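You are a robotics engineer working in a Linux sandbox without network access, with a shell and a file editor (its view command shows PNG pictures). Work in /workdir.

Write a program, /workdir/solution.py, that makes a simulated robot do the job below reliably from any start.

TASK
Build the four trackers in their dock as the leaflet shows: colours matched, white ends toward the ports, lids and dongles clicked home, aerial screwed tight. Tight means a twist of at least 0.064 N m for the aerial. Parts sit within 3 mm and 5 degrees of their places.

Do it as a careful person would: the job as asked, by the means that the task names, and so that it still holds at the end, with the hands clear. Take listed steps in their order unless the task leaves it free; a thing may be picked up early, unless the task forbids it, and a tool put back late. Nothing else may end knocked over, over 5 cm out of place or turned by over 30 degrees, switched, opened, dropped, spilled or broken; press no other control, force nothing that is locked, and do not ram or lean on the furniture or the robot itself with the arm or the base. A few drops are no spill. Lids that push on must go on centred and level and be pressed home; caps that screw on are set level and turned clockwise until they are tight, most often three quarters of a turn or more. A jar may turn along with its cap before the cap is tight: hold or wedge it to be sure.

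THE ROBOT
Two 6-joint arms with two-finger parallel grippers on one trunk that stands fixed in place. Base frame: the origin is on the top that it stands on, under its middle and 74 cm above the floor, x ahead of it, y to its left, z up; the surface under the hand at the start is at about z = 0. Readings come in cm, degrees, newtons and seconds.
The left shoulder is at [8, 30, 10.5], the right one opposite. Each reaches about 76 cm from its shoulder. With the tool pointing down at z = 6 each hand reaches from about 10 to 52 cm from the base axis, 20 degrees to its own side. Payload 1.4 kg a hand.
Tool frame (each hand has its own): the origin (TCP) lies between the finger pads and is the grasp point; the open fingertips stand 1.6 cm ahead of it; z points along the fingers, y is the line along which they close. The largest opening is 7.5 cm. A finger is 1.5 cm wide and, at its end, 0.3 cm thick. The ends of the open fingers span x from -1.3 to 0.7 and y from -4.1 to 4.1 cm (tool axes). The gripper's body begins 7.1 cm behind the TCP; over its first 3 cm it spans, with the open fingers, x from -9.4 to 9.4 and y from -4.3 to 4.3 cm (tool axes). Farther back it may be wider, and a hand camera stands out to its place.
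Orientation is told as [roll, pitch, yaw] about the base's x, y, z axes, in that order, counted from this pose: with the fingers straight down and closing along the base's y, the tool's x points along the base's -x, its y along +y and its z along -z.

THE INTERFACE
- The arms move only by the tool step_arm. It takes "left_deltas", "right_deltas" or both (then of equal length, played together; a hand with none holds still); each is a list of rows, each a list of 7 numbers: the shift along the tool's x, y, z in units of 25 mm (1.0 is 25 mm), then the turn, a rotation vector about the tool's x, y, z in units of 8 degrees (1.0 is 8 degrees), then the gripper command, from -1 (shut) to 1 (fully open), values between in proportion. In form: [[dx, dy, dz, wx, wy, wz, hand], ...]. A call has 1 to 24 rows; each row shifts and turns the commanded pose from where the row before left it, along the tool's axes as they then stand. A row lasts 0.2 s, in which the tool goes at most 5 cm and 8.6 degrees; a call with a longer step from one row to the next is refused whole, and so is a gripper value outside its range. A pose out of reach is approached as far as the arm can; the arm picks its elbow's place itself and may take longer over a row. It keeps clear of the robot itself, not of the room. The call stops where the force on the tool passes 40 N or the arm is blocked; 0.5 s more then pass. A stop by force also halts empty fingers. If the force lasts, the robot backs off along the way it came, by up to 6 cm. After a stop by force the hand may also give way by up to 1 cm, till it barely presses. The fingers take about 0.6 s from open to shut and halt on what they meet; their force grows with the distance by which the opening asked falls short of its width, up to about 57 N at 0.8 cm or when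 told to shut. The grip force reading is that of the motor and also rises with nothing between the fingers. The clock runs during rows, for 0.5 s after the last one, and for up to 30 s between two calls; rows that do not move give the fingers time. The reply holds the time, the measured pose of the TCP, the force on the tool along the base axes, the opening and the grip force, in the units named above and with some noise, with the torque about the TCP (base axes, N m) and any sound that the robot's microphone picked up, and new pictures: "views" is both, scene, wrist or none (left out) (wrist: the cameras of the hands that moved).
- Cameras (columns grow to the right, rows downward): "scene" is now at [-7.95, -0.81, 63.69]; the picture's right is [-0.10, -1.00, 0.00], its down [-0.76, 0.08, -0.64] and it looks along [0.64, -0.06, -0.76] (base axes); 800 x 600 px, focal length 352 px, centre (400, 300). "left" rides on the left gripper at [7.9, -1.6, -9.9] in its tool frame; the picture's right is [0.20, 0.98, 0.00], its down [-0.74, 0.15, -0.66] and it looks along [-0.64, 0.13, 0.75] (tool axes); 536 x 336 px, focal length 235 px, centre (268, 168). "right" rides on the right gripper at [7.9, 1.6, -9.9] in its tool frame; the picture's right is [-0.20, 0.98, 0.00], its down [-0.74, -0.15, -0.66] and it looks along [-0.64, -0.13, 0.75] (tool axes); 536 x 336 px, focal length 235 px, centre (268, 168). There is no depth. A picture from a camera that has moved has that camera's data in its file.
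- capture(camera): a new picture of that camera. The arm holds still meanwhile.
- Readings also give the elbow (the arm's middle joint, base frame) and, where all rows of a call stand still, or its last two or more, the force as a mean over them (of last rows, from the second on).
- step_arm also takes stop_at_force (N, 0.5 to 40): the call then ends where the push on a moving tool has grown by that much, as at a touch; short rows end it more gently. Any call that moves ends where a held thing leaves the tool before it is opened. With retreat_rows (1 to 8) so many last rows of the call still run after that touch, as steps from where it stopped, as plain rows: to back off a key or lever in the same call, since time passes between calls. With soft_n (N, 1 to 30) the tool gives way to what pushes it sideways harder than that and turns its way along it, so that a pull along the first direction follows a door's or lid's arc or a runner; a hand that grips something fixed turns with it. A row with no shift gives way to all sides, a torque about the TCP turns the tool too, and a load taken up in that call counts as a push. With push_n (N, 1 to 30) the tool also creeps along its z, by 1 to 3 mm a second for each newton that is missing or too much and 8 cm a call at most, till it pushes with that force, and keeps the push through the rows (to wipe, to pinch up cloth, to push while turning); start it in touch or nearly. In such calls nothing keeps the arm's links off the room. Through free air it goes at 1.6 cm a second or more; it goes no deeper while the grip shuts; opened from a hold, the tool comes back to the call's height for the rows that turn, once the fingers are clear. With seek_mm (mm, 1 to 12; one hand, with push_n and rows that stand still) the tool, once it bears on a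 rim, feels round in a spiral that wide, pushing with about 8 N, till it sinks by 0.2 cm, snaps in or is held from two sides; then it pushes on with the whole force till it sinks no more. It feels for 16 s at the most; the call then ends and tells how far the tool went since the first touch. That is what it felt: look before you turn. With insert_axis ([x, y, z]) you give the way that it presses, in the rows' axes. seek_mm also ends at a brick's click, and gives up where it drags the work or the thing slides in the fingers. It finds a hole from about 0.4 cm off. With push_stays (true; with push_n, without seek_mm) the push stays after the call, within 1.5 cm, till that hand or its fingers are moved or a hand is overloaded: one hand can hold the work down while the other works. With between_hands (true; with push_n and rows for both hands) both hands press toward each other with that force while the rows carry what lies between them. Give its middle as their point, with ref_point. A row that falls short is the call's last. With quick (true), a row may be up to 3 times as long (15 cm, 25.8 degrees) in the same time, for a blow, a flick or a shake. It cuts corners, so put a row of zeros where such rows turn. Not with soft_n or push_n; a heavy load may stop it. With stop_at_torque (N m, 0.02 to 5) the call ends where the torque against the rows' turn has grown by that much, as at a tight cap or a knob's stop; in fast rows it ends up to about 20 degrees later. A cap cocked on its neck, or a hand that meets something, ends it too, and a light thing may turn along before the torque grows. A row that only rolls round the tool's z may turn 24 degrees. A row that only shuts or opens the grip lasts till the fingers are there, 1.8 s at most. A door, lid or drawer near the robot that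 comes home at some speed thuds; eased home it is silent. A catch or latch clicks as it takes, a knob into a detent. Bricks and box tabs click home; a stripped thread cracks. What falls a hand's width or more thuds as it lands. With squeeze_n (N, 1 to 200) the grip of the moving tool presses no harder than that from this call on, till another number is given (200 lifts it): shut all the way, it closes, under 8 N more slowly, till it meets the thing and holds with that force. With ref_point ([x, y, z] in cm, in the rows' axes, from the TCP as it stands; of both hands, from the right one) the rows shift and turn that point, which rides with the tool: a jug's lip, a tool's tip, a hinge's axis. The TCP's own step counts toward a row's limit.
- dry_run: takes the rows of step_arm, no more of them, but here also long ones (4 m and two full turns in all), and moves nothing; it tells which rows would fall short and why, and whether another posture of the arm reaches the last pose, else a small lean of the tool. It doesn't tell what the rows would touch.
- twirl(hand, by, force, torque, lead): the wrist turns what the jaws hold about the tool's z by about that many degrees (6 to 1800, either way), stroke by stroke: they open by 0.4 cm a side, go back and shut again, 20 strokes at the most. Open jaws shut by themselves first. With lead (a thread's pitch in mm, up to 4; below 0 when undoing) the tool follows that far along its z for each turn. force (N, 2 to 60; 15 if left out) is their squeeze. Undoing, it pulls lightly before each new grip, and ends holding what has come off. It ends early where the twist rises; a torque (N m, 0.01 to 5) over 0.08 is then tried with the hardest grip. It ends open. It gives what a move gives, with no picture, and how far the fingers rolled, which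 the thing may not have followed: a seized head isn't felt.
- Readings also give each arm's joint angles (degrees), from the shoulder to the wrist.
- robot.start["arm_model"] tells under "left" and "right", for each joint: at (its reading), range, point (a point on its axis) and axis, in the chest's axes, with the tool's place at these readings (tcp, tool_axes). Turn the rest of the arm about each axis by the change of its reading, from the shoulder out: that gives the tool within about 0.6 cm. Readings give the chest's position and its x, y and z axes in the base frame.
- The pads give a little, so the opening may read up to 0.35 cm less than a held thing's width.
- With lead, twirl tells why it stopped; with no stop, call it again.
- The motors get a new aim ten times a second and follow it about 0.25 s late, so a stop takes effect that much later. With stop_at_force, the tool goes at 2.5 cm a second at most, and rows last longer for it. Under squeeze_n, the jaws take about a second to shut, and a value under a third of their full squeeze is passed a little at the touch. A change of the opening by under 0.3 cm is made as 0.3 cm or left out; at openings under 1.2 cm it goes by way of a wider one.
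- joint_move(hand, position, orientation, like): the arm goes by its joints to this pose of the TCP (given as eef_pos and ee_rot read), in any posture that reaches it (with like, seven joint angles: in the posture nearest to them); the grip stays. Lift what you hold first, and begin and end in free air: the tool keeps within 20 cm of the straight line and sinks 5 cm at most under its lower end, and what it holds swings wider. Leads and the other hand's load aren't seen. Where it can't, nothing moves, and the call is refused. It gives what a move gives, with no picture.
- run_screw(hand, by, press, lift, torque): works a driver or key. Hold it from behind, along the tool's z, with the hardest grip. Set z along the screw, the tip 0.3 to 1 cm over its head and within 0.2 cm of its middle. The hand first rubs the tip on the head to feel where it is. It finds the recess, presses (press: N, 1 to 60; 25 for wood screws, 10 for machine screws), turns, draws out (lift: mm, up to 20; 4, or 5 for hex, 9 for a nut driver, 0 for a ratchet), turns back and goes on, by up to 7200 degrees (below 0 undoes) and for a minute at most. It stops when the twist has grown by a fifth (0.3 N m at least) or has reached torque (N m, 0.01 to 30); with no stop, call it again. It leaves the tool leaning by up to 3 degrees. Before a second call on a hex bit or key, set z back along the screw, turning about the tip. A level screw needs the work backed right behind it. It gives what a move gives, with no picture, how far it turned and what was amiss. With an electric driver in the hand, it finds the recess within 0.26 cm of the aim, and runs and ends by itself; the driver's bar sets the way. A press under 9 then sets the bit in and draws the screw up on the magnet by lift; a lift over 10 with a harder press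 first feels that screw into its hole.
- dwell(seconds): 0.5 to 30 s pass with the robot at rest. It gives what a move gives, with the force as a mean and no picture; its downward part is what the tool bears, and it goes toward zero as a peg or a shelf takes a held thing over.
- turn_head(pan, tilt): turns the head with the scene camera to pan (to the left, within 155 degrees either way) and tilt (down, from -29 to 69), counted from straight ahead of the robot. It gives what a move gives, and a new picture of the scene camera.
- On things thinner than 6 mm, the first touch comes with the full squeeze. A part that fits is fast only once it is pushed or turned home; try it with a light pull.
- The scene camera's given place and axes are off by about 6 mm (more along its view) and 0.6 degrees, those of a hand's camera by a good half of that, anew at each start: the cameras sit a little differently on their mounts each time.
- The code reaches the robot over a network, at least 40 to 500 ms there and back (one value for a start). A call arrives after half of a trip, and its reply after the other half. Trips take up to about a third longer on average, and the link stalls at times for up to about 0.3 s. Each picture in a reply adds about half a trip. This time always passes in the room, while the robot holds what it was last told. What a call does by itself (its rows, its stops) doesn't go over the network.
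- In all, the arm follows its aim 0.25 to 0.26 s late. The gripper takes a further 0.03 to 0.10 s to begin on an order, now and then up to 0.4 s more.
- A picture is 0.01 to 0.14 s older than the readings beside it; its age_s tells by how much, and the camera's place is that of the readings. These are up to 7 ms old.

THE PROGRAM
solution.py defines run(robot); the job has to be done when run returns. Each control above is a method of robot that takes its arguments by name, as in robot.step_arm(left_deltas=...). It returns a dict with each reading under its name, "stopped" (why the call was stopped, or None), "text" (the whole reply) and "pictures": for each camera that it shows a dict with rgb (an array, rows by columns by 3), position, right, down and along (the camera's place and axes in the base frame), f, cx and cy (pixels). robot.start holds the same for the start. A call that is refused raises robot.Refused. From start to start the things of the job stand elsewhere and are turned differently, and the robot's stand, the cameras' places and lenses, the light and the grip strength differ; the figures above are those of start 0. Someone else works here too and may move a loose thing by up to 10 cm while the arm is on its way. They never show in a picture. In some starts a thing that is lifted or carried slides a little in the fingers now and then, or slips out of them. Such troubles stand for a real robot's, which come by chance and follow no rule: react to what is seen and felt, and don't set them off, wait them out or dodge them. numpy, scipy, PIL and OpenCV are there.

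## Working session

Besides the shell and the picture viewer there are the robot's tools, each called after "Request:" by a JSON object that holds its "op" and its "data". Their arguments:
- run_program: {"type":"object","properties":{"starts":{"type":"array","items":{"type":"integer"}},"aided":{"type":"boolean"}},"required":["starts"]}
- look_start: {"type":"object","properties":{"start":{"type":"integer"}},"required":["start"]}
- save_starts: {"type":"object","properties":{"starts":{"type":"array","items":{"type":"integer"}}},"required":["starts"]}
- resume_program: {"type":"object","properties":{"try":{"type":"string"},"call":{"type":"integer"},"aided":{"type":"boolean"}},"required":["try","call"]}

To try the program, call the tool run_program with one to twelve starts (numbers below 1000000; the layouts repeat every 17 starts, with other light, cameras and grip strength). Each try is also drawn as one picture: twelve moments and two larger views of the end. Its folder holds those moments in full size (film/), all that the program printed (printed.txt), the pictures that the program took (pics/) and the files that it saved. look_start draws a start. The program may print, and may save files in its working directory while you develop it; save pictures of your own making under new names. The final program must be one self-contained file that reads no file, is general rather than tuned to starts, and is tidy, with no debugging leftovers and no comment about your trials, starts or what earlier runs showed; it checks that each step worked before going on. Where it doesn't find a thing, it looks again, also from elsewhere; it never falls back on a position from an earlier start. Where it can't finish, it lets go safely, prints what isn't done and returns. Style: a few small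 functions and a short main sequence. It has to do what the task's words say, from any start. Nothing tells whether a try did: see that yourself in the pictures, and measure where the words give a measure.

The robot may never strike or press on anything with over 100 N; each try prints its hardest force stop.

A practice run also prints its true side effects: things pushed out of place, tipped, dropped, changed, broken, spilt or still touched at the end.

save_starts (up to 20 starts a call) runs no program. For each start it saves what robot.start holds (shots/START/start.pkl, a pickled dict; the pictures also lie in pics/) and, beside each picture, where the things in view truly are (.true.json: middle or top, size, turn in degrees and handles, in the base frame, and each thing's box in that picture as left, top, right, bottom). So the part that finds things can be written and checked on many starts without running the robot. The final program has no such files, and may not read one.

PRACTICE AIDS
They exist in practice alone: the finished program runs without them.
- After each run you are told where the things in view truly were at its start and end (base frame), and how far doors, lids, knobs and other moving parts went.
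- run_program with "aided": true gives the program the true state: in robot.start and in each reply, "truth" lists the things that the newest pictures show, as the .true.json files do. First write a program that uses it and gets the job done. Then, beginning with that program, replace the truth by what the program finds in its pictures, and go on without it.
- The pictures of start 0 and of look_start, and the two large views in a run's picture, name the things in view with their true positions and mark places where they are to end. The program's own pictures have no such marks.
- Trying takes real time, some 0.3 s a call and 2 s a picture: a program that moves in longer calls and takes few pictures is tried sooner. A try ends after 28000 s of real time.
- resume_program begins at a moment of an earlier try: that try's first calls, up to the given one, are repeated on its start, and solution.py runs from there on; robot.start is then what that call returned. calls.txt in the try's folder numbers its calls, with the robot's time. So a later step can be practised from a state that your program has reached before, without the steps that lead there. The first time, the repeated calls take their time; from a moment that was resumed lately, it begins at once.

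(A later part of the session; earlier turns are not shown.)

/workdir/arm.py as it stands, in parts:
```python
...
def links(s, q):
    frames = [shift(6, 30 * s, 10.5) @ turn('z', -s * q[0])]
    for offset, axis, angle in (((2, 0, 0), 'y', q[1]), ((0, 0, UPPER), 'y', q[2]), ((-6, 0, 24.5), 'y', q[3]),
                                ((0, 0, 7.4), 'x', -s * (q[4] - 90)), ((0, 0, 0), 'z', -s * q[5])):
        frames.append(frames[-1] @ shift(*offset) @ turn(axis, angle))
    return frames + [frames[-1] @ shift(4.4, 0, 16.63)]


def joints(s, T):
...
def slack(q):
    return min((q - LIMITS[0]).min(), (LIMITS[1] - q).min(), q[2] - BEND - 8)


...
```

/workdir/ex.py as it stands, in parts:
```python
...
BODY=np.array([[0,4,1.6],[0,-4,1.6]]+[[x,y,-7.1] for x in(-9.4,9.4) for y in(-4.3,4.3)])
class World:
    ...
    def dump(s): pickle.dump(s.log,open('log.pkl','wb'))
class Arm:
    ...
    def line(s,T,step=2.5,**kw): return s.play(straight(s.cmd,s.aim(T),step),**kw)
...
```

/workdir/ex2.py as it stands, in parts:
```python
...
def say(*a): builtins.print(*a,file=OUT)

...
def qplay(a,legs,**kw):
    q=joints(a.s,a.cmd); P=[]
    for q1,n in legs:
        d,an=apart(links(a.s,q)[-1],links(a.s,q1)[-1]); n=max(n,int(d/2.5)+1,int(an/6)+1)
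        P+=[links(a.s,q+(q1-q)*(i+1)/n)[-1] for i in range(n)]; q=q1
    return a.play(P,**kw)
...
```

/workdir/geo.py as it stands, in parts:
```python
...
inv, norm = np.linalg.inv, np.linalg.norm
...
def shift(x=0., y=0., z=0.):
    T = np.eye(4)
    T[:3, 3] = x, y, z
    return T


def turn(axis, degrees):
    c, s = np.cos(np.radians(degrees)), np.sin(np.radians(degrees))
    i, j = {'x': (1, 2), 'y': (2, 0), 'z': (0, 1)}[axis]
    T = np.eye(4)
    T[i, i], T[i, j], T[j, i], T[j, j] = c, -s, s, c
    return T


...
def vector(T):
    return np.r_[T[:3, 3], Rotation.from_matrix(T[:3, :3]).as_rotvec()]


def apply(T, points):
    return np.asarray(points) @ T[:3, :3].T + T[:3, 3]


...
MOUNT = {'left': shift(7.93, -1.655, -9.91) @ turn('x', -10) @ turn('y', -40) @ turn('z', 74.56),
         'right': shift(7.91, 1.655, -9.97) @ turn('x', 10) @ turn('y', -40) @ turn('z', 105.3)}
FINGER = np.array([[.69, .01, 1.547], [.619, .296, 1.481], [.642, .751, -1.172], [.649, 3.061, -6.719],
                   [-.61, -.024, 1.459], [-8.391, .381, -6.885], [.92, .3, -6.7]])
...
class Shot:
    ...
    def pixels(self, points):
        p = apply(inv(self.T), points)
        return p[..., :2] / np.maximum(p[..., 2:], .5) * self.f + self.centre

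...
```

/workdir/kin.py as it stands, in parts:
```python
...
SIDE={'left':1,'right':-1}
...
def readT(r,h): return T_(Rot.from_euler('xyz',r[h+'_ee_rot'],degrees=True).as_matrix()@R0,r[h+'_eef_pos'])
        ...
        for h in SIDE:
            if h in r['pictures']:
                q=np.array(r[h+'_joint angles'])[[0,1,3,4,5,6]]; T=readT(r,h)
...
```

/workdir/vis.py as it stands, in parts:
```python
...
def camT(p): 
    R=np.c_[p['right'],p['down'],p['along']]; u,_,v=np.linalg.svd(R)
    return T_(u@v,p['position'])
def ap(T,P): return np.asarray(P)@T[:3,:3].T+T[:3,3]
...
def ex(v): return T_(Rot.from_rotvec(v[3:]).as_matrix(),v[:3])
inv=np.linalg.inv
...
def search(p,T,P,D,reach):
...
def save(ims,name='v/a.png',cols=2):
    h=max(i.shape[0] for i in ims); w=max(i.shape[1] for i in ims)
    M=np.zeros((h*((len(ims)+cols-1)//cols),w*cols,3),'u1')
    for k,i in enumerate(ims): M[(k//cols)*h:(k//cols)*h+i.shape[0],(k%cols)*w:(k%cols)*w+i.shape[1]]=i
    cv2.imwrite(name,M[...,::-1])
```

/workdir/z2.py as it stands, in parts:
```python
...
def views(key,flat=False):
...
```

```bash
cd /workdir && grep -v ' dock q\|np.float\|^(0.0' runs/025_start1/o.txt | cut -c1-300 | tail -n +7 | head -40
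```

```text
0 [ 76.306   8.136 108.512  78.667  89.476  -2.52 ] every row is in reach
180 [ 68.204 -48.369 145.951  65.066  84.599 170.435] right hand would fall short: row 1 (row 1: joint 6 at its end (1 is at the shoulder); short by 3.2 cm and 26.0 degrees; no clear posture reaches the last pose from here)
 inhand 0.0 mm [0.0, 0.0, 0.0] deg [0.0, -0.0, 0.0] rel mm [-0.5, -3.4, 10.6] deg [-0.7, 0.2, 0.2] ([10.43, 4.18], 5.8, 180, 3, [3.5, 8.0])
 inhand 1.0 mm [-0.0, 0.5, -0.2] deg [-2.3, 0.0, 0.0] rel mm [0.1, -0.6, 8.6] deg [-2.4, 0.2, 0.1] ([10.48, 4.49], 5.6, 180, 2, [3.3, 7.8])
straight mm [0.6, -1.0, -4.1] deg [-0.3, -0.2, -0.0] [1.4, 1.0, 7.4] ([10.38, 4.47], 4.4, 180, 1, [2.2, 6.6]) []
6 mm [0.4, -2.2, -5.5] deg [-0.5, -0.2, -0.2] [0.0, 1.7, 11.3] ([10.38, 4.47], 4.3, 180, 1, [2.1, 6.5]) []
9 mm [0.2, -2.4, -6.2] deg [-0.5, -0.2, -0.2] [-0.9, 2.1, 12.3] ([10.38, 4.47], 4.2, 180, 1, [2.0, 6.4]) []
12 mm [0.2, -2.7, -10.8] deg [-0.4, -0.2, -0.2] [-0.6, 1.2, 13.6] ([10.38, 4.47], 3.8, 180, 1, [1.6, 6.0]) ['heard: snap']
16 mm [0.4, -3.1, -11.2] deg [-0.6, -0.3, -0.2] [-0.3, 1.5, 16.8] ([10.38, 4.47], 3.8, 180, 1, [1.6, 6.0]) []
20 mm [1.0, -3.7, -11.5] deg [-0.9, -0.2, -0.2] [0.1, 1.2, 22.2] ([10.38, 4.47], 3.8, 180, 0, [1.6, 6.0]) []
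25 mm [0.6, -4.1, -12.0] deg [-0.6, -0.3, -0.3] [-1.0, 1.4, 25.8] ([10.38, 4.47], 3.8, 180, 1, [1.6, 6.0]) []
30 mm [0.7, -4.5, -12.5] deg [-0.9, -0.2, -0.1] [-0.2, 0.4, 29.5] ([10.38, 4.47], 3.8, 180, 1, [1.6, 6.0]) []
0 mm [-0.6, -0.1, -8.9] deg [-0.1, -0.3, -0.0] [0.0, 1.4, 1.6] ([10.38, 4.47], 3.8, 180, 1, [1.6, 6.0]) []
[22.2, -8.9, 1.8] 0
-4 mm [0.3, 0.0, -8.7] deg [0.0, -0.2, -0.0] [1.0, 1.1, -2.1] ([10.38, 4.47], 3.8, 180, 0, [1.6, 6.0]) []
[22.2, -8.9, 1.8] 0
-8 mm [0.3, 0.4, -8.3] deg [0.1, -0.1, 0.0] [0.4, 0.2, -5.4] ([10.38, 4.47], 3.8, 180, 0, [1.6, 6.0]) []
[22.2, -8.9, 1.8] 0
-12 mm [0.1, 0.9, -6.7] deg [0.2, -0.1, 0.1] [0.4, 0.7, -8.2] ([10.38, 4.47], 3.9, 180, 0, [1.7, 6.1]) []
[22.2, -8.9, 1.8] 0
-16 mm [2.5, 29.7, 19.3] deg [6.0, -0.4, -0.1] [-0.1, -0.2, -0.3] ([10.6, 7.25], 6.6, 180, 6, [4.3, 8.9]) ['heard: pop']
[22.2, -8.9, 1.8] 0
```

```bash
cd /workdir
cat > solution.py <<'E'
import sys
sys.path.insert(0, '/workdir')
from ex2 import *
import ex,ex2
ex.print=ex2.print=say
def run(robot):
    w=World(robot,'/workdir/state1.pkl'); w.ims=[]; rng=np.random.default_rng(0)
    a=w.arms['right']; b=w.arms['left']; P=[]
    qplay(b,[(np.array([-40,-10,90,80,90,0.]),2)])
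    for q,g,pan,tilt in (([40,-20,80,20,90,0],1,-20,25),([40,-20,80,20,90,90],1,-20,25),([40,-20,80,20,90,-90],-.4,-20,25),([20,-30,90,0,140,0],-1,-20,25),([-60,20,100,60,90,0],1,-70,50),([0,0,100,80,90,0],1,0,69),([0,0,100,80,90,0],1,150,69)):
        a.g=g; qplay(a,[(np.array(q,float),2)]); w.r=robot.turn_head(pan=pan,tilt=tilt); P.append(w.r)
    pickle.dump(P,open('views.pkl','wb'))
    a.g=0; qplay(a,[(np.array([0,0,110,70,90,0.]),2)]); out=[]
    while len(out)<1500:
        p=[rng.uniform(-14,26),rng.uniform(-50,14),rng.uniform(1.5,12)]
        T=shift(*p)@turn('z',rng.uniform(-180,180))@DOWN@turn('y',rng.uniform(-35,35))@turn('x',rng.normal(0,6))
        q=joints(-1,T)
        if slack(q)<1 or apply(T,BODY)[:,2].min()<0 or q[0]<-100: continue
        q0=joints(-1,a.cmd); mid=q.copy(); mid[1:5]=[0,105,60,90]; mid2=np.r_[q[0],q[1]-8,q[2]-4,q[3],q[4:]]
        ph=[links(-1,q0+(mid-q0)*t)[-1] for t in (.25,.5,.75,1)]+[links(-1,mid+(q-mid)*t)[-1] for t in (.5,1)]
        rows=[]; c=a.cmd
        for T in ph: v=vector(inv(c)@T); rows.append([*map(float,v[:3]/2.5),*map(float,np.degrees(v[3:])/8),0]); c=T
        try: r=robot.dry_run(right_deltas=rows)
        except robot.Refused as e: say(e); continue
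        out.append((q,r['text']))
    pickle.dump(out,open('dry.pkl','wb'))
E
```

```text
(no output)
```

Request:
{"op": "run_program", "data": {"starts": [1], "aided": true}}

```text
start 1: the program ran to its end; ended at 288 s after 1517 calls; force stops 0; side effects: none; picture: runs/026_start1/film.png
truly, at the start (base frame, cm): charging dock middle [22.2, -8.9, 1.8], turned 170.0 degrees; red tracker shell middle [54.4, 41.6, 1.0], turned -157.0 degrees; battery middle [34.2, 36.0, 0.8], turned -62.0 degrees; yellow tracker shell middle [19.8, 27.1, 1.0], turned -114.0 degrees; battery middle [20.9, 18.6, 0.8], turned -157.0 degrees; green tracker shell middle [12.2, 6.7, 1.0], turned 64.0 degrees; battery middle [26.2, 11.5, 0.8], turned 133.0 degrees; blue tracker shell middle [35.7, 5.6, 1.0], turned -55.0 degrees; battery middle [33.9, 27.1, 0.8], turned -3.0 degrees; tracker lid middle [44.8, -6.9, 0.7], turned 114.0 degrees; red dongle middle [45.7, -22.6, 0.6], turned 63.0 degrees; tracker lid middle [22.7, -29.9, 0.7], turned 110.0 degrees; yellow dongle middle [49.7, -34.8, 0.6], turned -80.0 degrees; tracker lid middle [43.4, -15.4, 0.7], turned -45.0 degrees; green dongle middle [47.4, -29.6, 0.6], turned -100.0 degrees; tracker lid middle [60.2, -29.1, 0.7], turned 122.0 degrees
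truly, at the end (base frame, cm): charging dock middle [22.2, -8.9, 1.8], turned 170.0 degrees; red tracker shell middle [54.4, 41.6, 1.0], turned -157.0 degrees; battery middle [34.2, 36.0, 0.8], turned -62.0 degrees; battery middle [33.9, 27.1, 0.8], turned -3.0 degrees; tracker lid middle [44.8, -6.9, 0.7], turned 114.0 degrees; tracker lid middle [22.7, -29.9, 0.7], turned 110.0 degrees; yellow dongle middle [49.7, -34.8, 0.6], turned -80.0 degrees; tracker lid middle [43.4, -15.4, 0.7], turned -45.0 degrees; green dongle middle [47.4, -29.6, 0.6], turned -100.0 degrees; tracker lid middle [60.2, -29.1, 0.7], turned 122.0 degrees; blue dongle middle [36.7, -28.8, 0.6], turned -125.0 degrees; aerial middle [35.9, -43.7, 4.9], turned 15.0 degrees; dongle holder middle [35.2, -41.1, 0.9], turned -75.0 degrees; leaflet middle [60.9, -0.5, 13.3], turned -92.0 degrees
```

```bash
cd /workdir && cat runs/026_start1/o.txt | cut -c1-200 | head -5; cat > z5.py <<'E'
import pickle,re,collections
from arm import *
from vis import save
from kin import camT,readT
out=pickle.load(open('runs/026_start1/dry.pkl','rb'))
print(collections.Counter(re.sub(r'[\d.]+','#',t)[:130] for q,t in out).most_common(8))
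V=pickle.load(open('runs/026_start1/views.pkl','rb')); ims=[]
for r in V[:4]+V[5:7]:
    p=r['pictures']['scene']; sh=Shot(p,camT(p)); print(p['position'])
    im=cv2.resize((255*(sh.raw/255.)**.6).astype('u1'),None,fx=2,fy=2,interpolation=cv2.INTER_CUBIC)
    F=links(-1,np.array(r['right_joint angles'])); T=F[-1]
    def seg(a,b,c):
        u=(sh.pixels(np.array([a,b]))*2+.5).astype(int); cv2.line(im,tuple(map(int,u[0])),tuple(map(int,u[1])),c,1)
    def box(T,lo,hi,c):
        C=apply(T,[[x,y,z] for x in(lo[0],hi[0]) for y in(lo[1],hi[1]) for z in(lo[2],hi[2])])
        for i in range(8):
            for k in(1,2,4):
                if not i&k: seg(C[i],C[i|k],c)
    box(T,(-9.4,-4.3,-10.1),(1,4.3,-7.1),(255,0,255)); box(T@MOUNT['right'],(-2,-2,-2.5),(2,2,.3),(0,255,255)); box(T,(-7.4,-3,-19),(-1.4,3,-10),(255,255,0))
    for A,B in zip(F,F[1:]): seg(A[:3,3],B[:3,3],(255,0,0))
    if len(ims)<4:
        u,v=np.clip((sh.pixels(apply(T,[0,0,-9]))*2).astype(int),[300,280],[1300,920]); ims.append(im[v-280:v+280,u-300:u+300])
    else:
        for z in range(0,60,10): seg([0,-3,z],[0,3,z],(255,0,0)); seg([-3,0,z],[3,0,z],(255,0,0))
        ims.append(cv2.resize(im,(600,450),interpolation=cv2.INTER_AREA))
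save(ims,cols=3)
E
python3 z5.py
```

```text
[('every row is in reach', 748), ("right hand would fall short: row #, #, # (row #: the arm would meet the robot's body; short by # cm and # degrees; no clear postur", 226), ("right hand would fall short: row #, #, #, # (row #: the arm would meet the robot's body; short by # cm and # degrees; another post", 172), ("right hand would fall short: row # (row #: the arm would meet the robot's body; short by # cm and # degrees; no clear posture reac", 168), ("right hand would fall short: row #, #, #, # (row #: the arm would meet the robot's body; short by # cm and # degrees; no clear pos", 73), ("right hand would fall short: row #, #, # (row #: the arm would meet the robot's body; short by # cm and # degrees; another posture", 64), ("right hand would fall short: row #, # (row #: the arm would meet the robot's body; short by # cm and # degrees; no clear posture r", 27), ("right hand would fall short: row #, # (row #: the arm would meet the robot's body; short by # cm and # degrees; another posture of", 17)]
[-6.84 -3.33 67.62]
[-6.84 -3.33 67.62]
[-6.84 -3.33 67.62]
[-6.84 -3.33 67.62]
[-10.2   -0.    61.37]
[-21.02   2.91  61.37]
```

View /workdir/v/a.png

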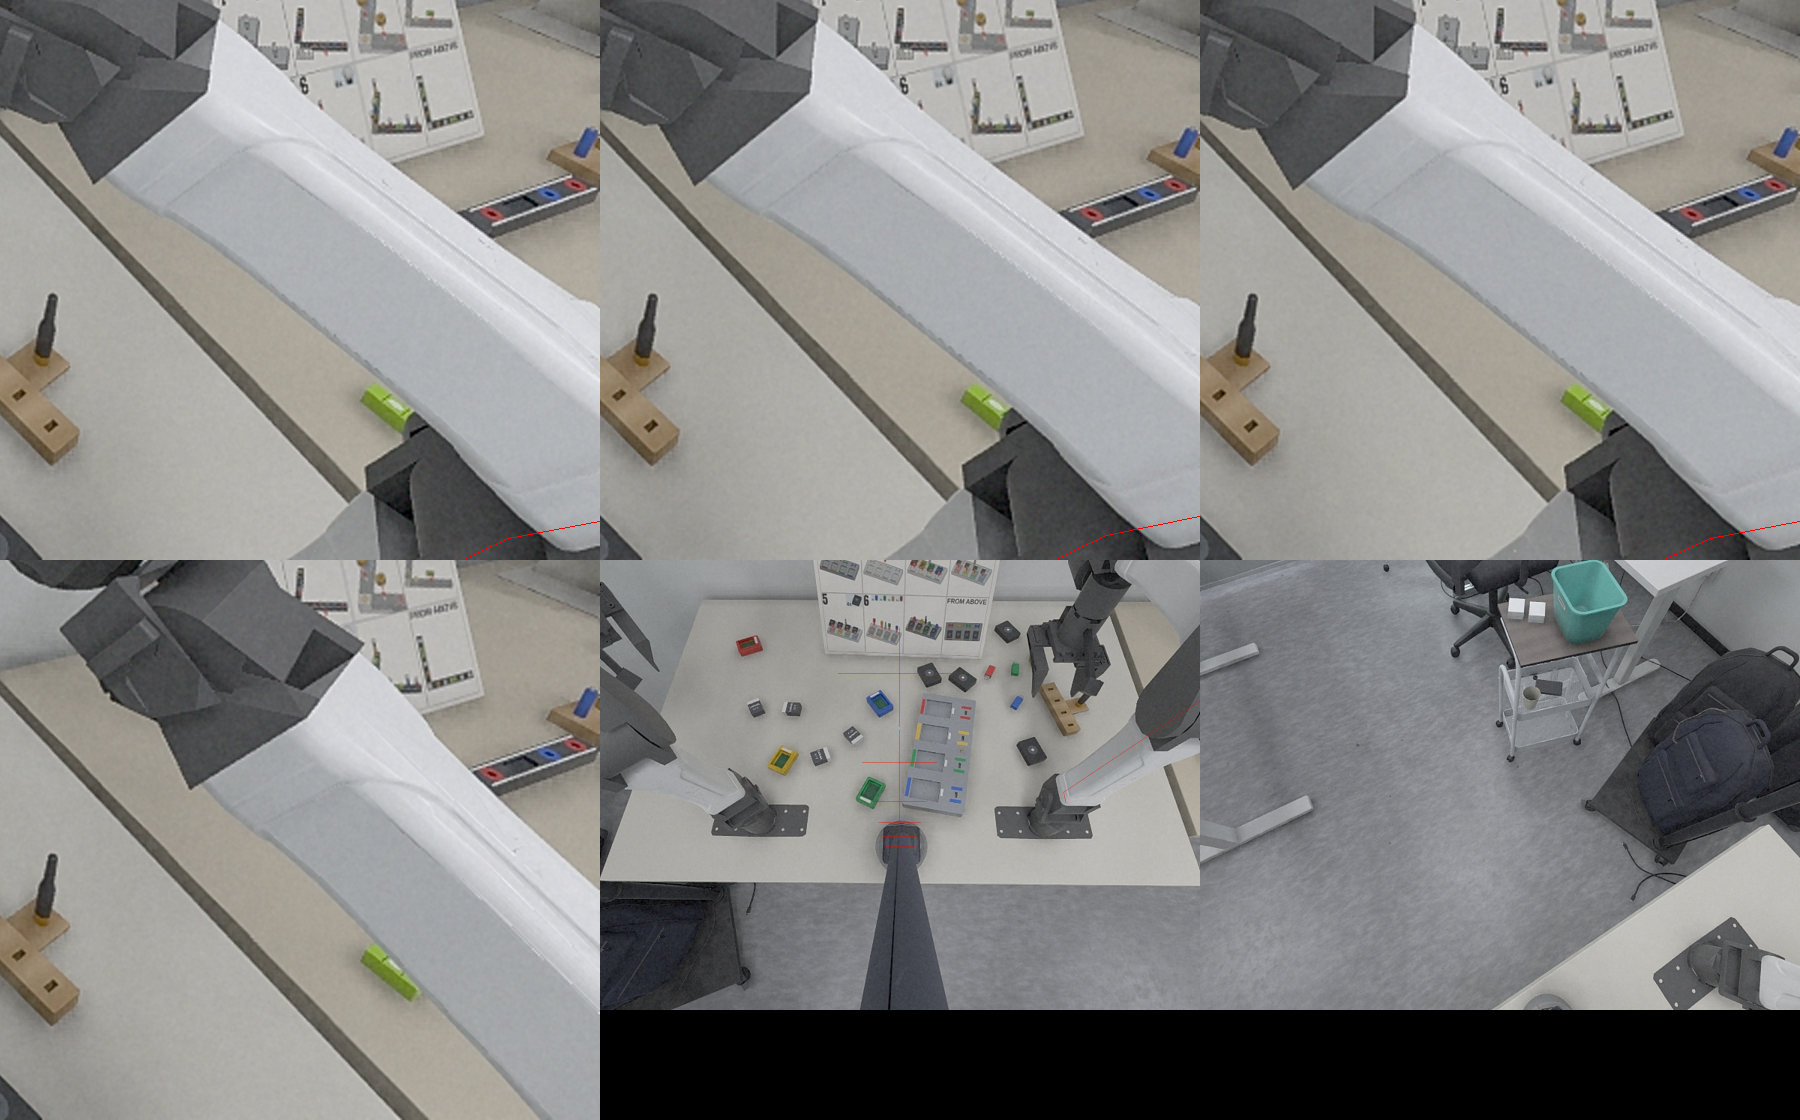

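```bash
cd /workdir && cat > z5.py <<'E'
import pickle,re,collections
from arm import *
from vis import save
from kin import camT,readT
ims=[]
for st,h in ((3,'left'),(8,'left'),(11,'right'),(13,'left'),(13,'right'),(0,'left')):
    r=pickle.load(open(f'shots/{st}/start.pkl','rb')); s=SIDE[h]
    p=r['pictures']['scene']; sh=Shot(p,camT(p)); K=3
    im=cv2.resize((255*(sh.raw/255.)**.55).astype('u1'),None,fx=K,fy=K,interpolation=cv2.INTER_CUBIC)
    F=links(s,np.delete(r[h+'_joint angles'],2)); T=F[-1]; print(np.delete(r[h+'_joint angles'],2),joints(s,readT(r,h)))
    def seg(a,b,c):
        u=((sh.pixels(np.array([a,b]))+.5)*K).astype(int); cv2.line(im,tuple(map(int,u[0])),tuple(map(int,u[1])),c,1)
    def box(T,lo,hi,c):
        C=apply(T,[[x,y,z] for x in(lo[0],hi[0]) for y in(lo[1],hi[1]) for z in(lo[2],hi[2])])
        for i in range(8):
            for k in(1,2,4):
                if not i&k: seg(C[i],C[i|k],c)
    box(T,(-9.4,-4.3,-10.1),(1,4.3,-7.1),(255,0,255)); box(T@MOUNT[h],(-1.5,-1.5,-2.5),(1.5,1.5,.3),(0,255,255)); box(T,(-7.4,-3,-19),(-1.4,3,-10),(255,255,0))
    for k in(1,-1):
        P=apply(T,FINGER*[1,k,1]+[0,3.75*k,0])
        for i,j in((0,2),(2,3),(4,5),(3,5)): seg(P[i],P[j],(0,255,0))
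    for A,B in zip(F,F[1:-1]): seg(A[:3,3],B[:3,3],(255,0,0))
    u,v=np.clip((sh.pixels(apply(T,[0,0,-11]))*K).astype(int),[300,280],[2100,1520]); ims.append(im[v-280:v+280,u-300:u+300])
save(ims,cols=3)
E
python3 z5.py
```

```text
[  0.6 -21.1 110.9  61.4  89.9   0.6] [  0.618 -21.173 110.942  61.429  89.946   0.629]
[ 0.5 25.3 75.9 79.8 89.7  0.5] [ 0.438 25.324 75.81  79.864 89.692  0.437]
[ 0.4 26.1 73.6 81.5 89.6  0.4] [ 0.436 26.167 73.594 81.536 89.59   0.436]
[ 0.5 25.5 73.6 81.7 89.7  0.6] [ 0.485 25.452 73.586 81.658 89.693  0.585]
[ 0.5 25.4 73.3 81.9 89.6  0.5] [ 0.487 25.402 73.345 81.849 89.594  0.587]
[ 0.5 25.3 75.9 79.7 89.5  0.5] [ 0.472 25.319 75.797 79.779 89.591  0.571]
```

View /workdir/v/a.png

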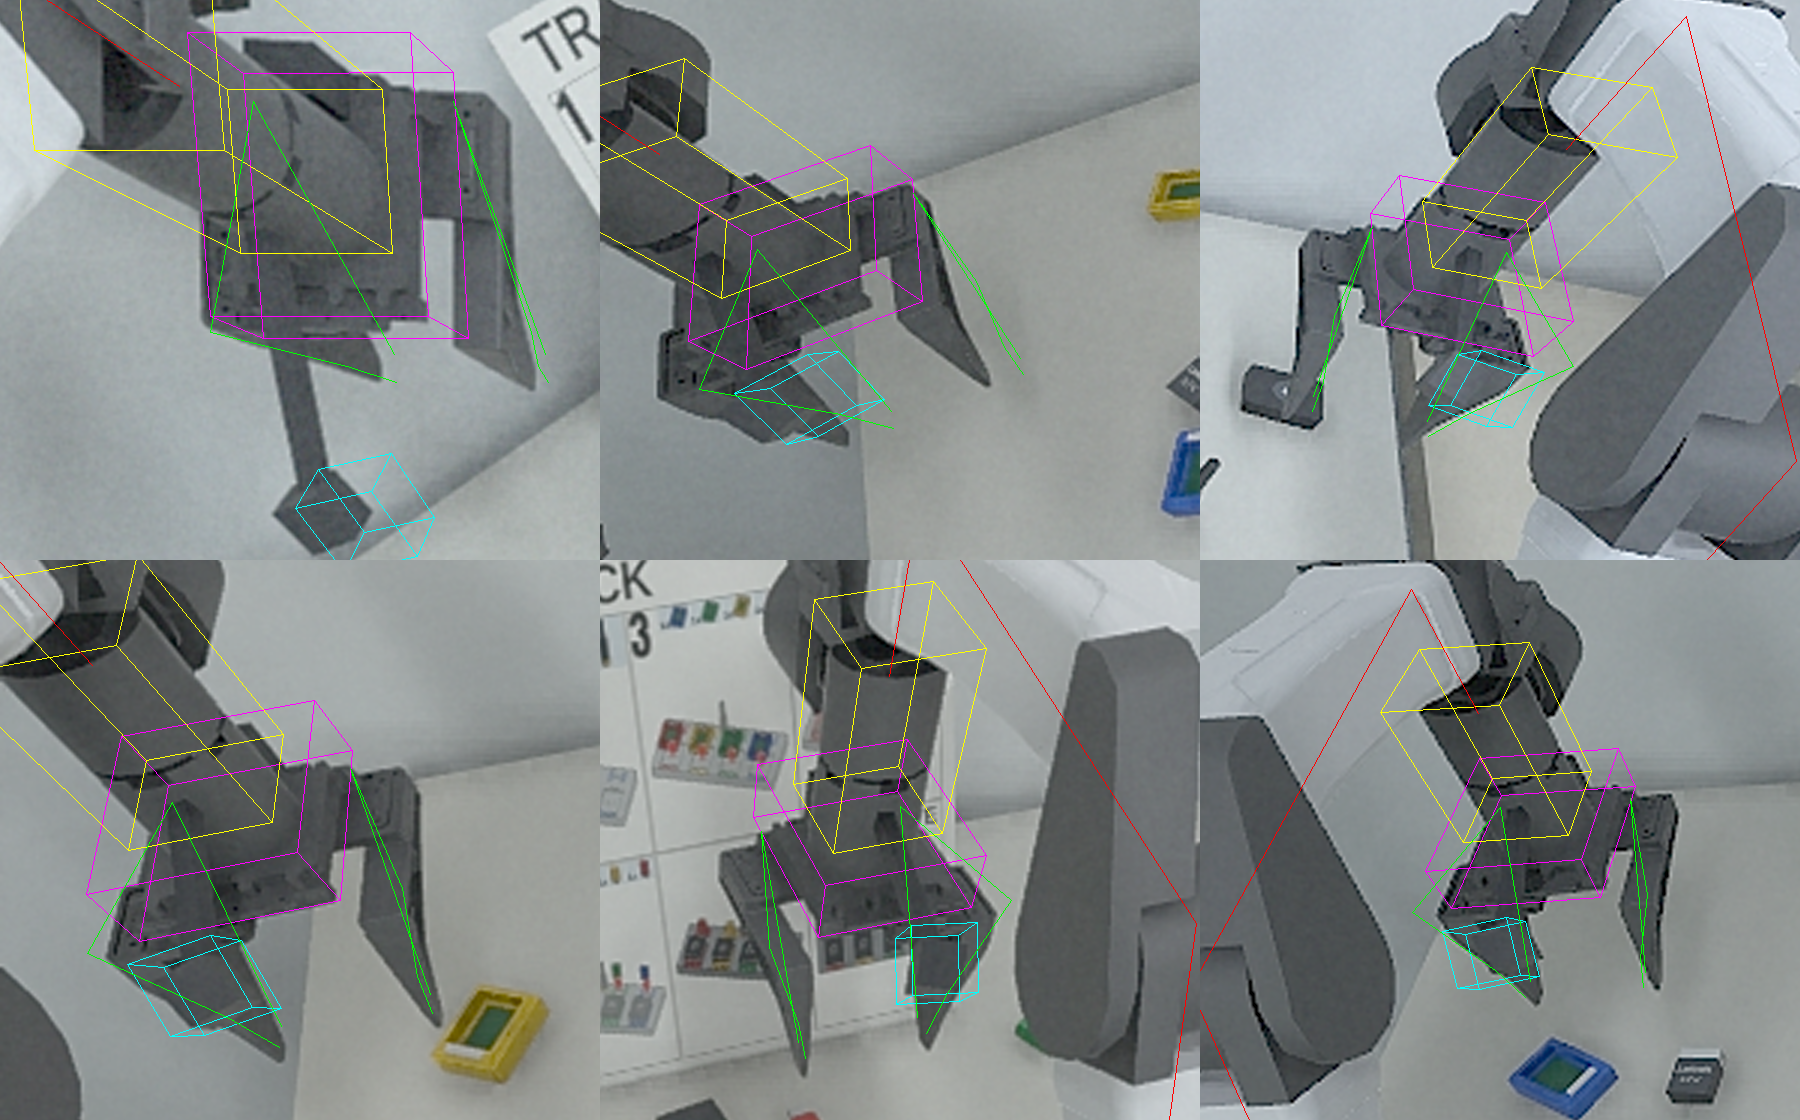

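```bash
cd /workdir && cat > z6.py <<'E'
import pickle,re
from arm import *
out=pickle.load(open('runs/026_start1/dry.pkl','rb'))
def grid(xs,ys,zs): return np.stack(np.meshgrid(xs,ys,zs),-1).reshape(-1,3)
half=1.875
fing=np.array([[x,s*(half+y),z] for z in np.linspace(1.5,-9,8) for x in np.linspace(max(-8.4,-.6+(z-1.5)*.93),.7,4) for y in (0,np.interp(-z,[-1.5,1.17,6.7],[.3,.75,3.06])) for s in(1,-1)])
rail=grid(np.linspace(-9.4,1,6),np.linspace(-4.3,4.3,5),[-7.1,-10])
cam=apply(MOUNT['right'],[[0,0,-1.]])
def seg(P,a,b):
    a,b=np.array(a,float),np.array(b,float); t=np.clip((P-a)@(b-a)/((b-a)@(b-a)),0,1); return norm(P-a-t[:,None]*(b-a),axis=1).min()
rows=[]
for q,t in out:
    m=re.search(r'fall short: row (\d)',t); first=int(m.group(1)) if m else 9
    if first<6 or (m and "robot's body" not in t): continue
    F=links(-1,q); T=F[-1]
    parts={'fing':apply(T,fing),'rail':apply(T,rail),'cam':apply(T,cam),'wrist':np.vstack([apply(T,grid([-4.4],[0],[-11,-14,-17])),F[3][:3,3]]),'fore':np.linspace(apply(F[2],[-6,0,2]),F[3][:3,3],8)}
    obs={'post':([0,0,4],[-16,0,58]),'foot':([0,0,0],[0,0,4]),'base':([6,-30,0],[6,-30,10.5]),'upper':(F[1][:3,3],F[2][:3,3])}
    rows.append((first==6,{(a,b):seg(P,*o) for a,P in parts.items() for b,o in obs.items() if (a,b)!=('fore','upper')},T[:3,3],q))
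free=[r for r in rows if not r[0]]; bad=[r for r in rows if r[0]]; print(len(free),len(bad))
th={k:np.sort([r[1][k] for r in free])[:6].round(1) for k in rows[0][1]}
for k,v in th.items(): print(k,v)
left=[r for r in bad if all(r[1][k]>th[k][2]+.3 for k in th)]; print(len(left))
for r in left[:25]:
    k=min(th,key=lambda k:r[1][k]-th[k][2]); print(k,round(r[1][k],1),r[2].round(0),r[3].round(0))
E
python3 z6.py
```

```text
748 169
('fing', 'post') [3.7 3.8 3.8 4.2 4.3 4.6]
('fing', 'foot') [5.8 6.  6.2 6.3 6.4 6.4]
('fing', 'base') [5.3 6.1 6.1 6.3 6.5 6.5]
('fing', 'upper') [3.8 4.3 4.4 4.5 4.6 4.6]
('rail', 'post') [3.9 4.2 4.3 4.4 4.8 5.1]
('rail', 'foot') [7.  7.1 7.2 7.3 7.4 7.5]
('rail', 'base') [5.5 6.8 6.8 7.1 7.1 7.4]
('rail', 'upper') [3.9 5.  5.2 5.2 5.3 5.5]
('cam', 'post') [3.2 4.  5.5 5.7 5.9 6.5]
('cam', 'foot') [ 7.5  8.7  9.1 10.2 10.3 10.6]
('cam', 'base') [6.8 7.  7.5 7.9 8.1 8.3]
('cam', 'upper') [5.1 5.3 5.4 5.5 5.6 5.7]
('wrist', 'post') [ 9.5  9.6 10.  10.2 10.8 10.8]
('wrist', 'foot') [13.6 13.9 14.1 14.2 14.2 14.2]
('wrist', 'base') [11.8 12.4 12.4 12.5 12.5 12.7]
('wrist', 'upper') [ 9.9 10.5 10.6 10.6 10.8 10.9]
('fore', 'post') [11.3 11.5 11.9 11.9 12.  12.3]
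('fore', 'foot') [23.2 23.2 23.6 23.6 23.8 23.9]
('fore', 'base') [18.8 18.9 19.1 19.2 19.3 19.5]
8
('cam', 'post') 8.0 [9. 9. 2.] [87. 55. 52. 87. 94. 10.]
('fing', 'base') 6.9 [  8. -38.   5.] [-84. -21. 141.  71.  94.  24.]
('cam', 'upper') 6.2 [  5. -42.   5.] [-52.   3. 138.  69. 112. -20.]
('fing', 'upper') 7.2 [  9. -17.   7.] [ 62. -28. 137.  72.  92.  67.]
('fore', 'foot') 25.0 [  5. -20.   3.] [ 88. -12. 141.  64.  92.  21.]
('fing', 'base') 7.5 [  3. -40.   2.] [-74.   0. 143.  62. 102. -30.]
('fing', 'base') 7.0 [ 11. -37.   5.] [-62. -14. 139.  70.  90.  17.]
('rail', 'base') 7.4 [ 16. -35.   5.] [-79. -10. 145.  70.  67.  44.]
```

```bash
cd /workdir
cat > solution.py <<'E'
import sys
sys.path.insert(0, '/workdir')
from ex2 import *
def run(robot):
    r=robot.start; V=[r]
    for pan in (60,-60): V.append(robot.turn_head(pan=pan,tilt=60))
    for h,s in SIDE.items():
        q=np.delete(r[h+'_joint angles'],2); q1=q.copy(); q1[1]=-50; c=links(s,q)[-1]; rows=[]
        for a,b,n in ((q,q1,12),(q1,np.array([0,-35,40,0,90,0]),24)):
            rows=[]
            for i in range(n):
                T=links(s,a+(b-a)*(i+1)/n)[-1]; v=vector(inv(c)@T); rows.append([*map(float,v[:3]/2.5),*map(float,np.degrees(v[3:])/8),1]); c=T
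            x=robot.step_arm(**{h+'_deltas':rows})
            if x['stopped'] or 'reach' in x['text']: print(x['text'])
    for pan,tilt in ((-100,69),(-45,52),(0,52),(45,52),(100,69)): V.append(robot.turn_head(pan=pan,tilt=tilt))
    pickle.dump(V,open('views.pkl','wb'))
E
```

```text
(no output)
```

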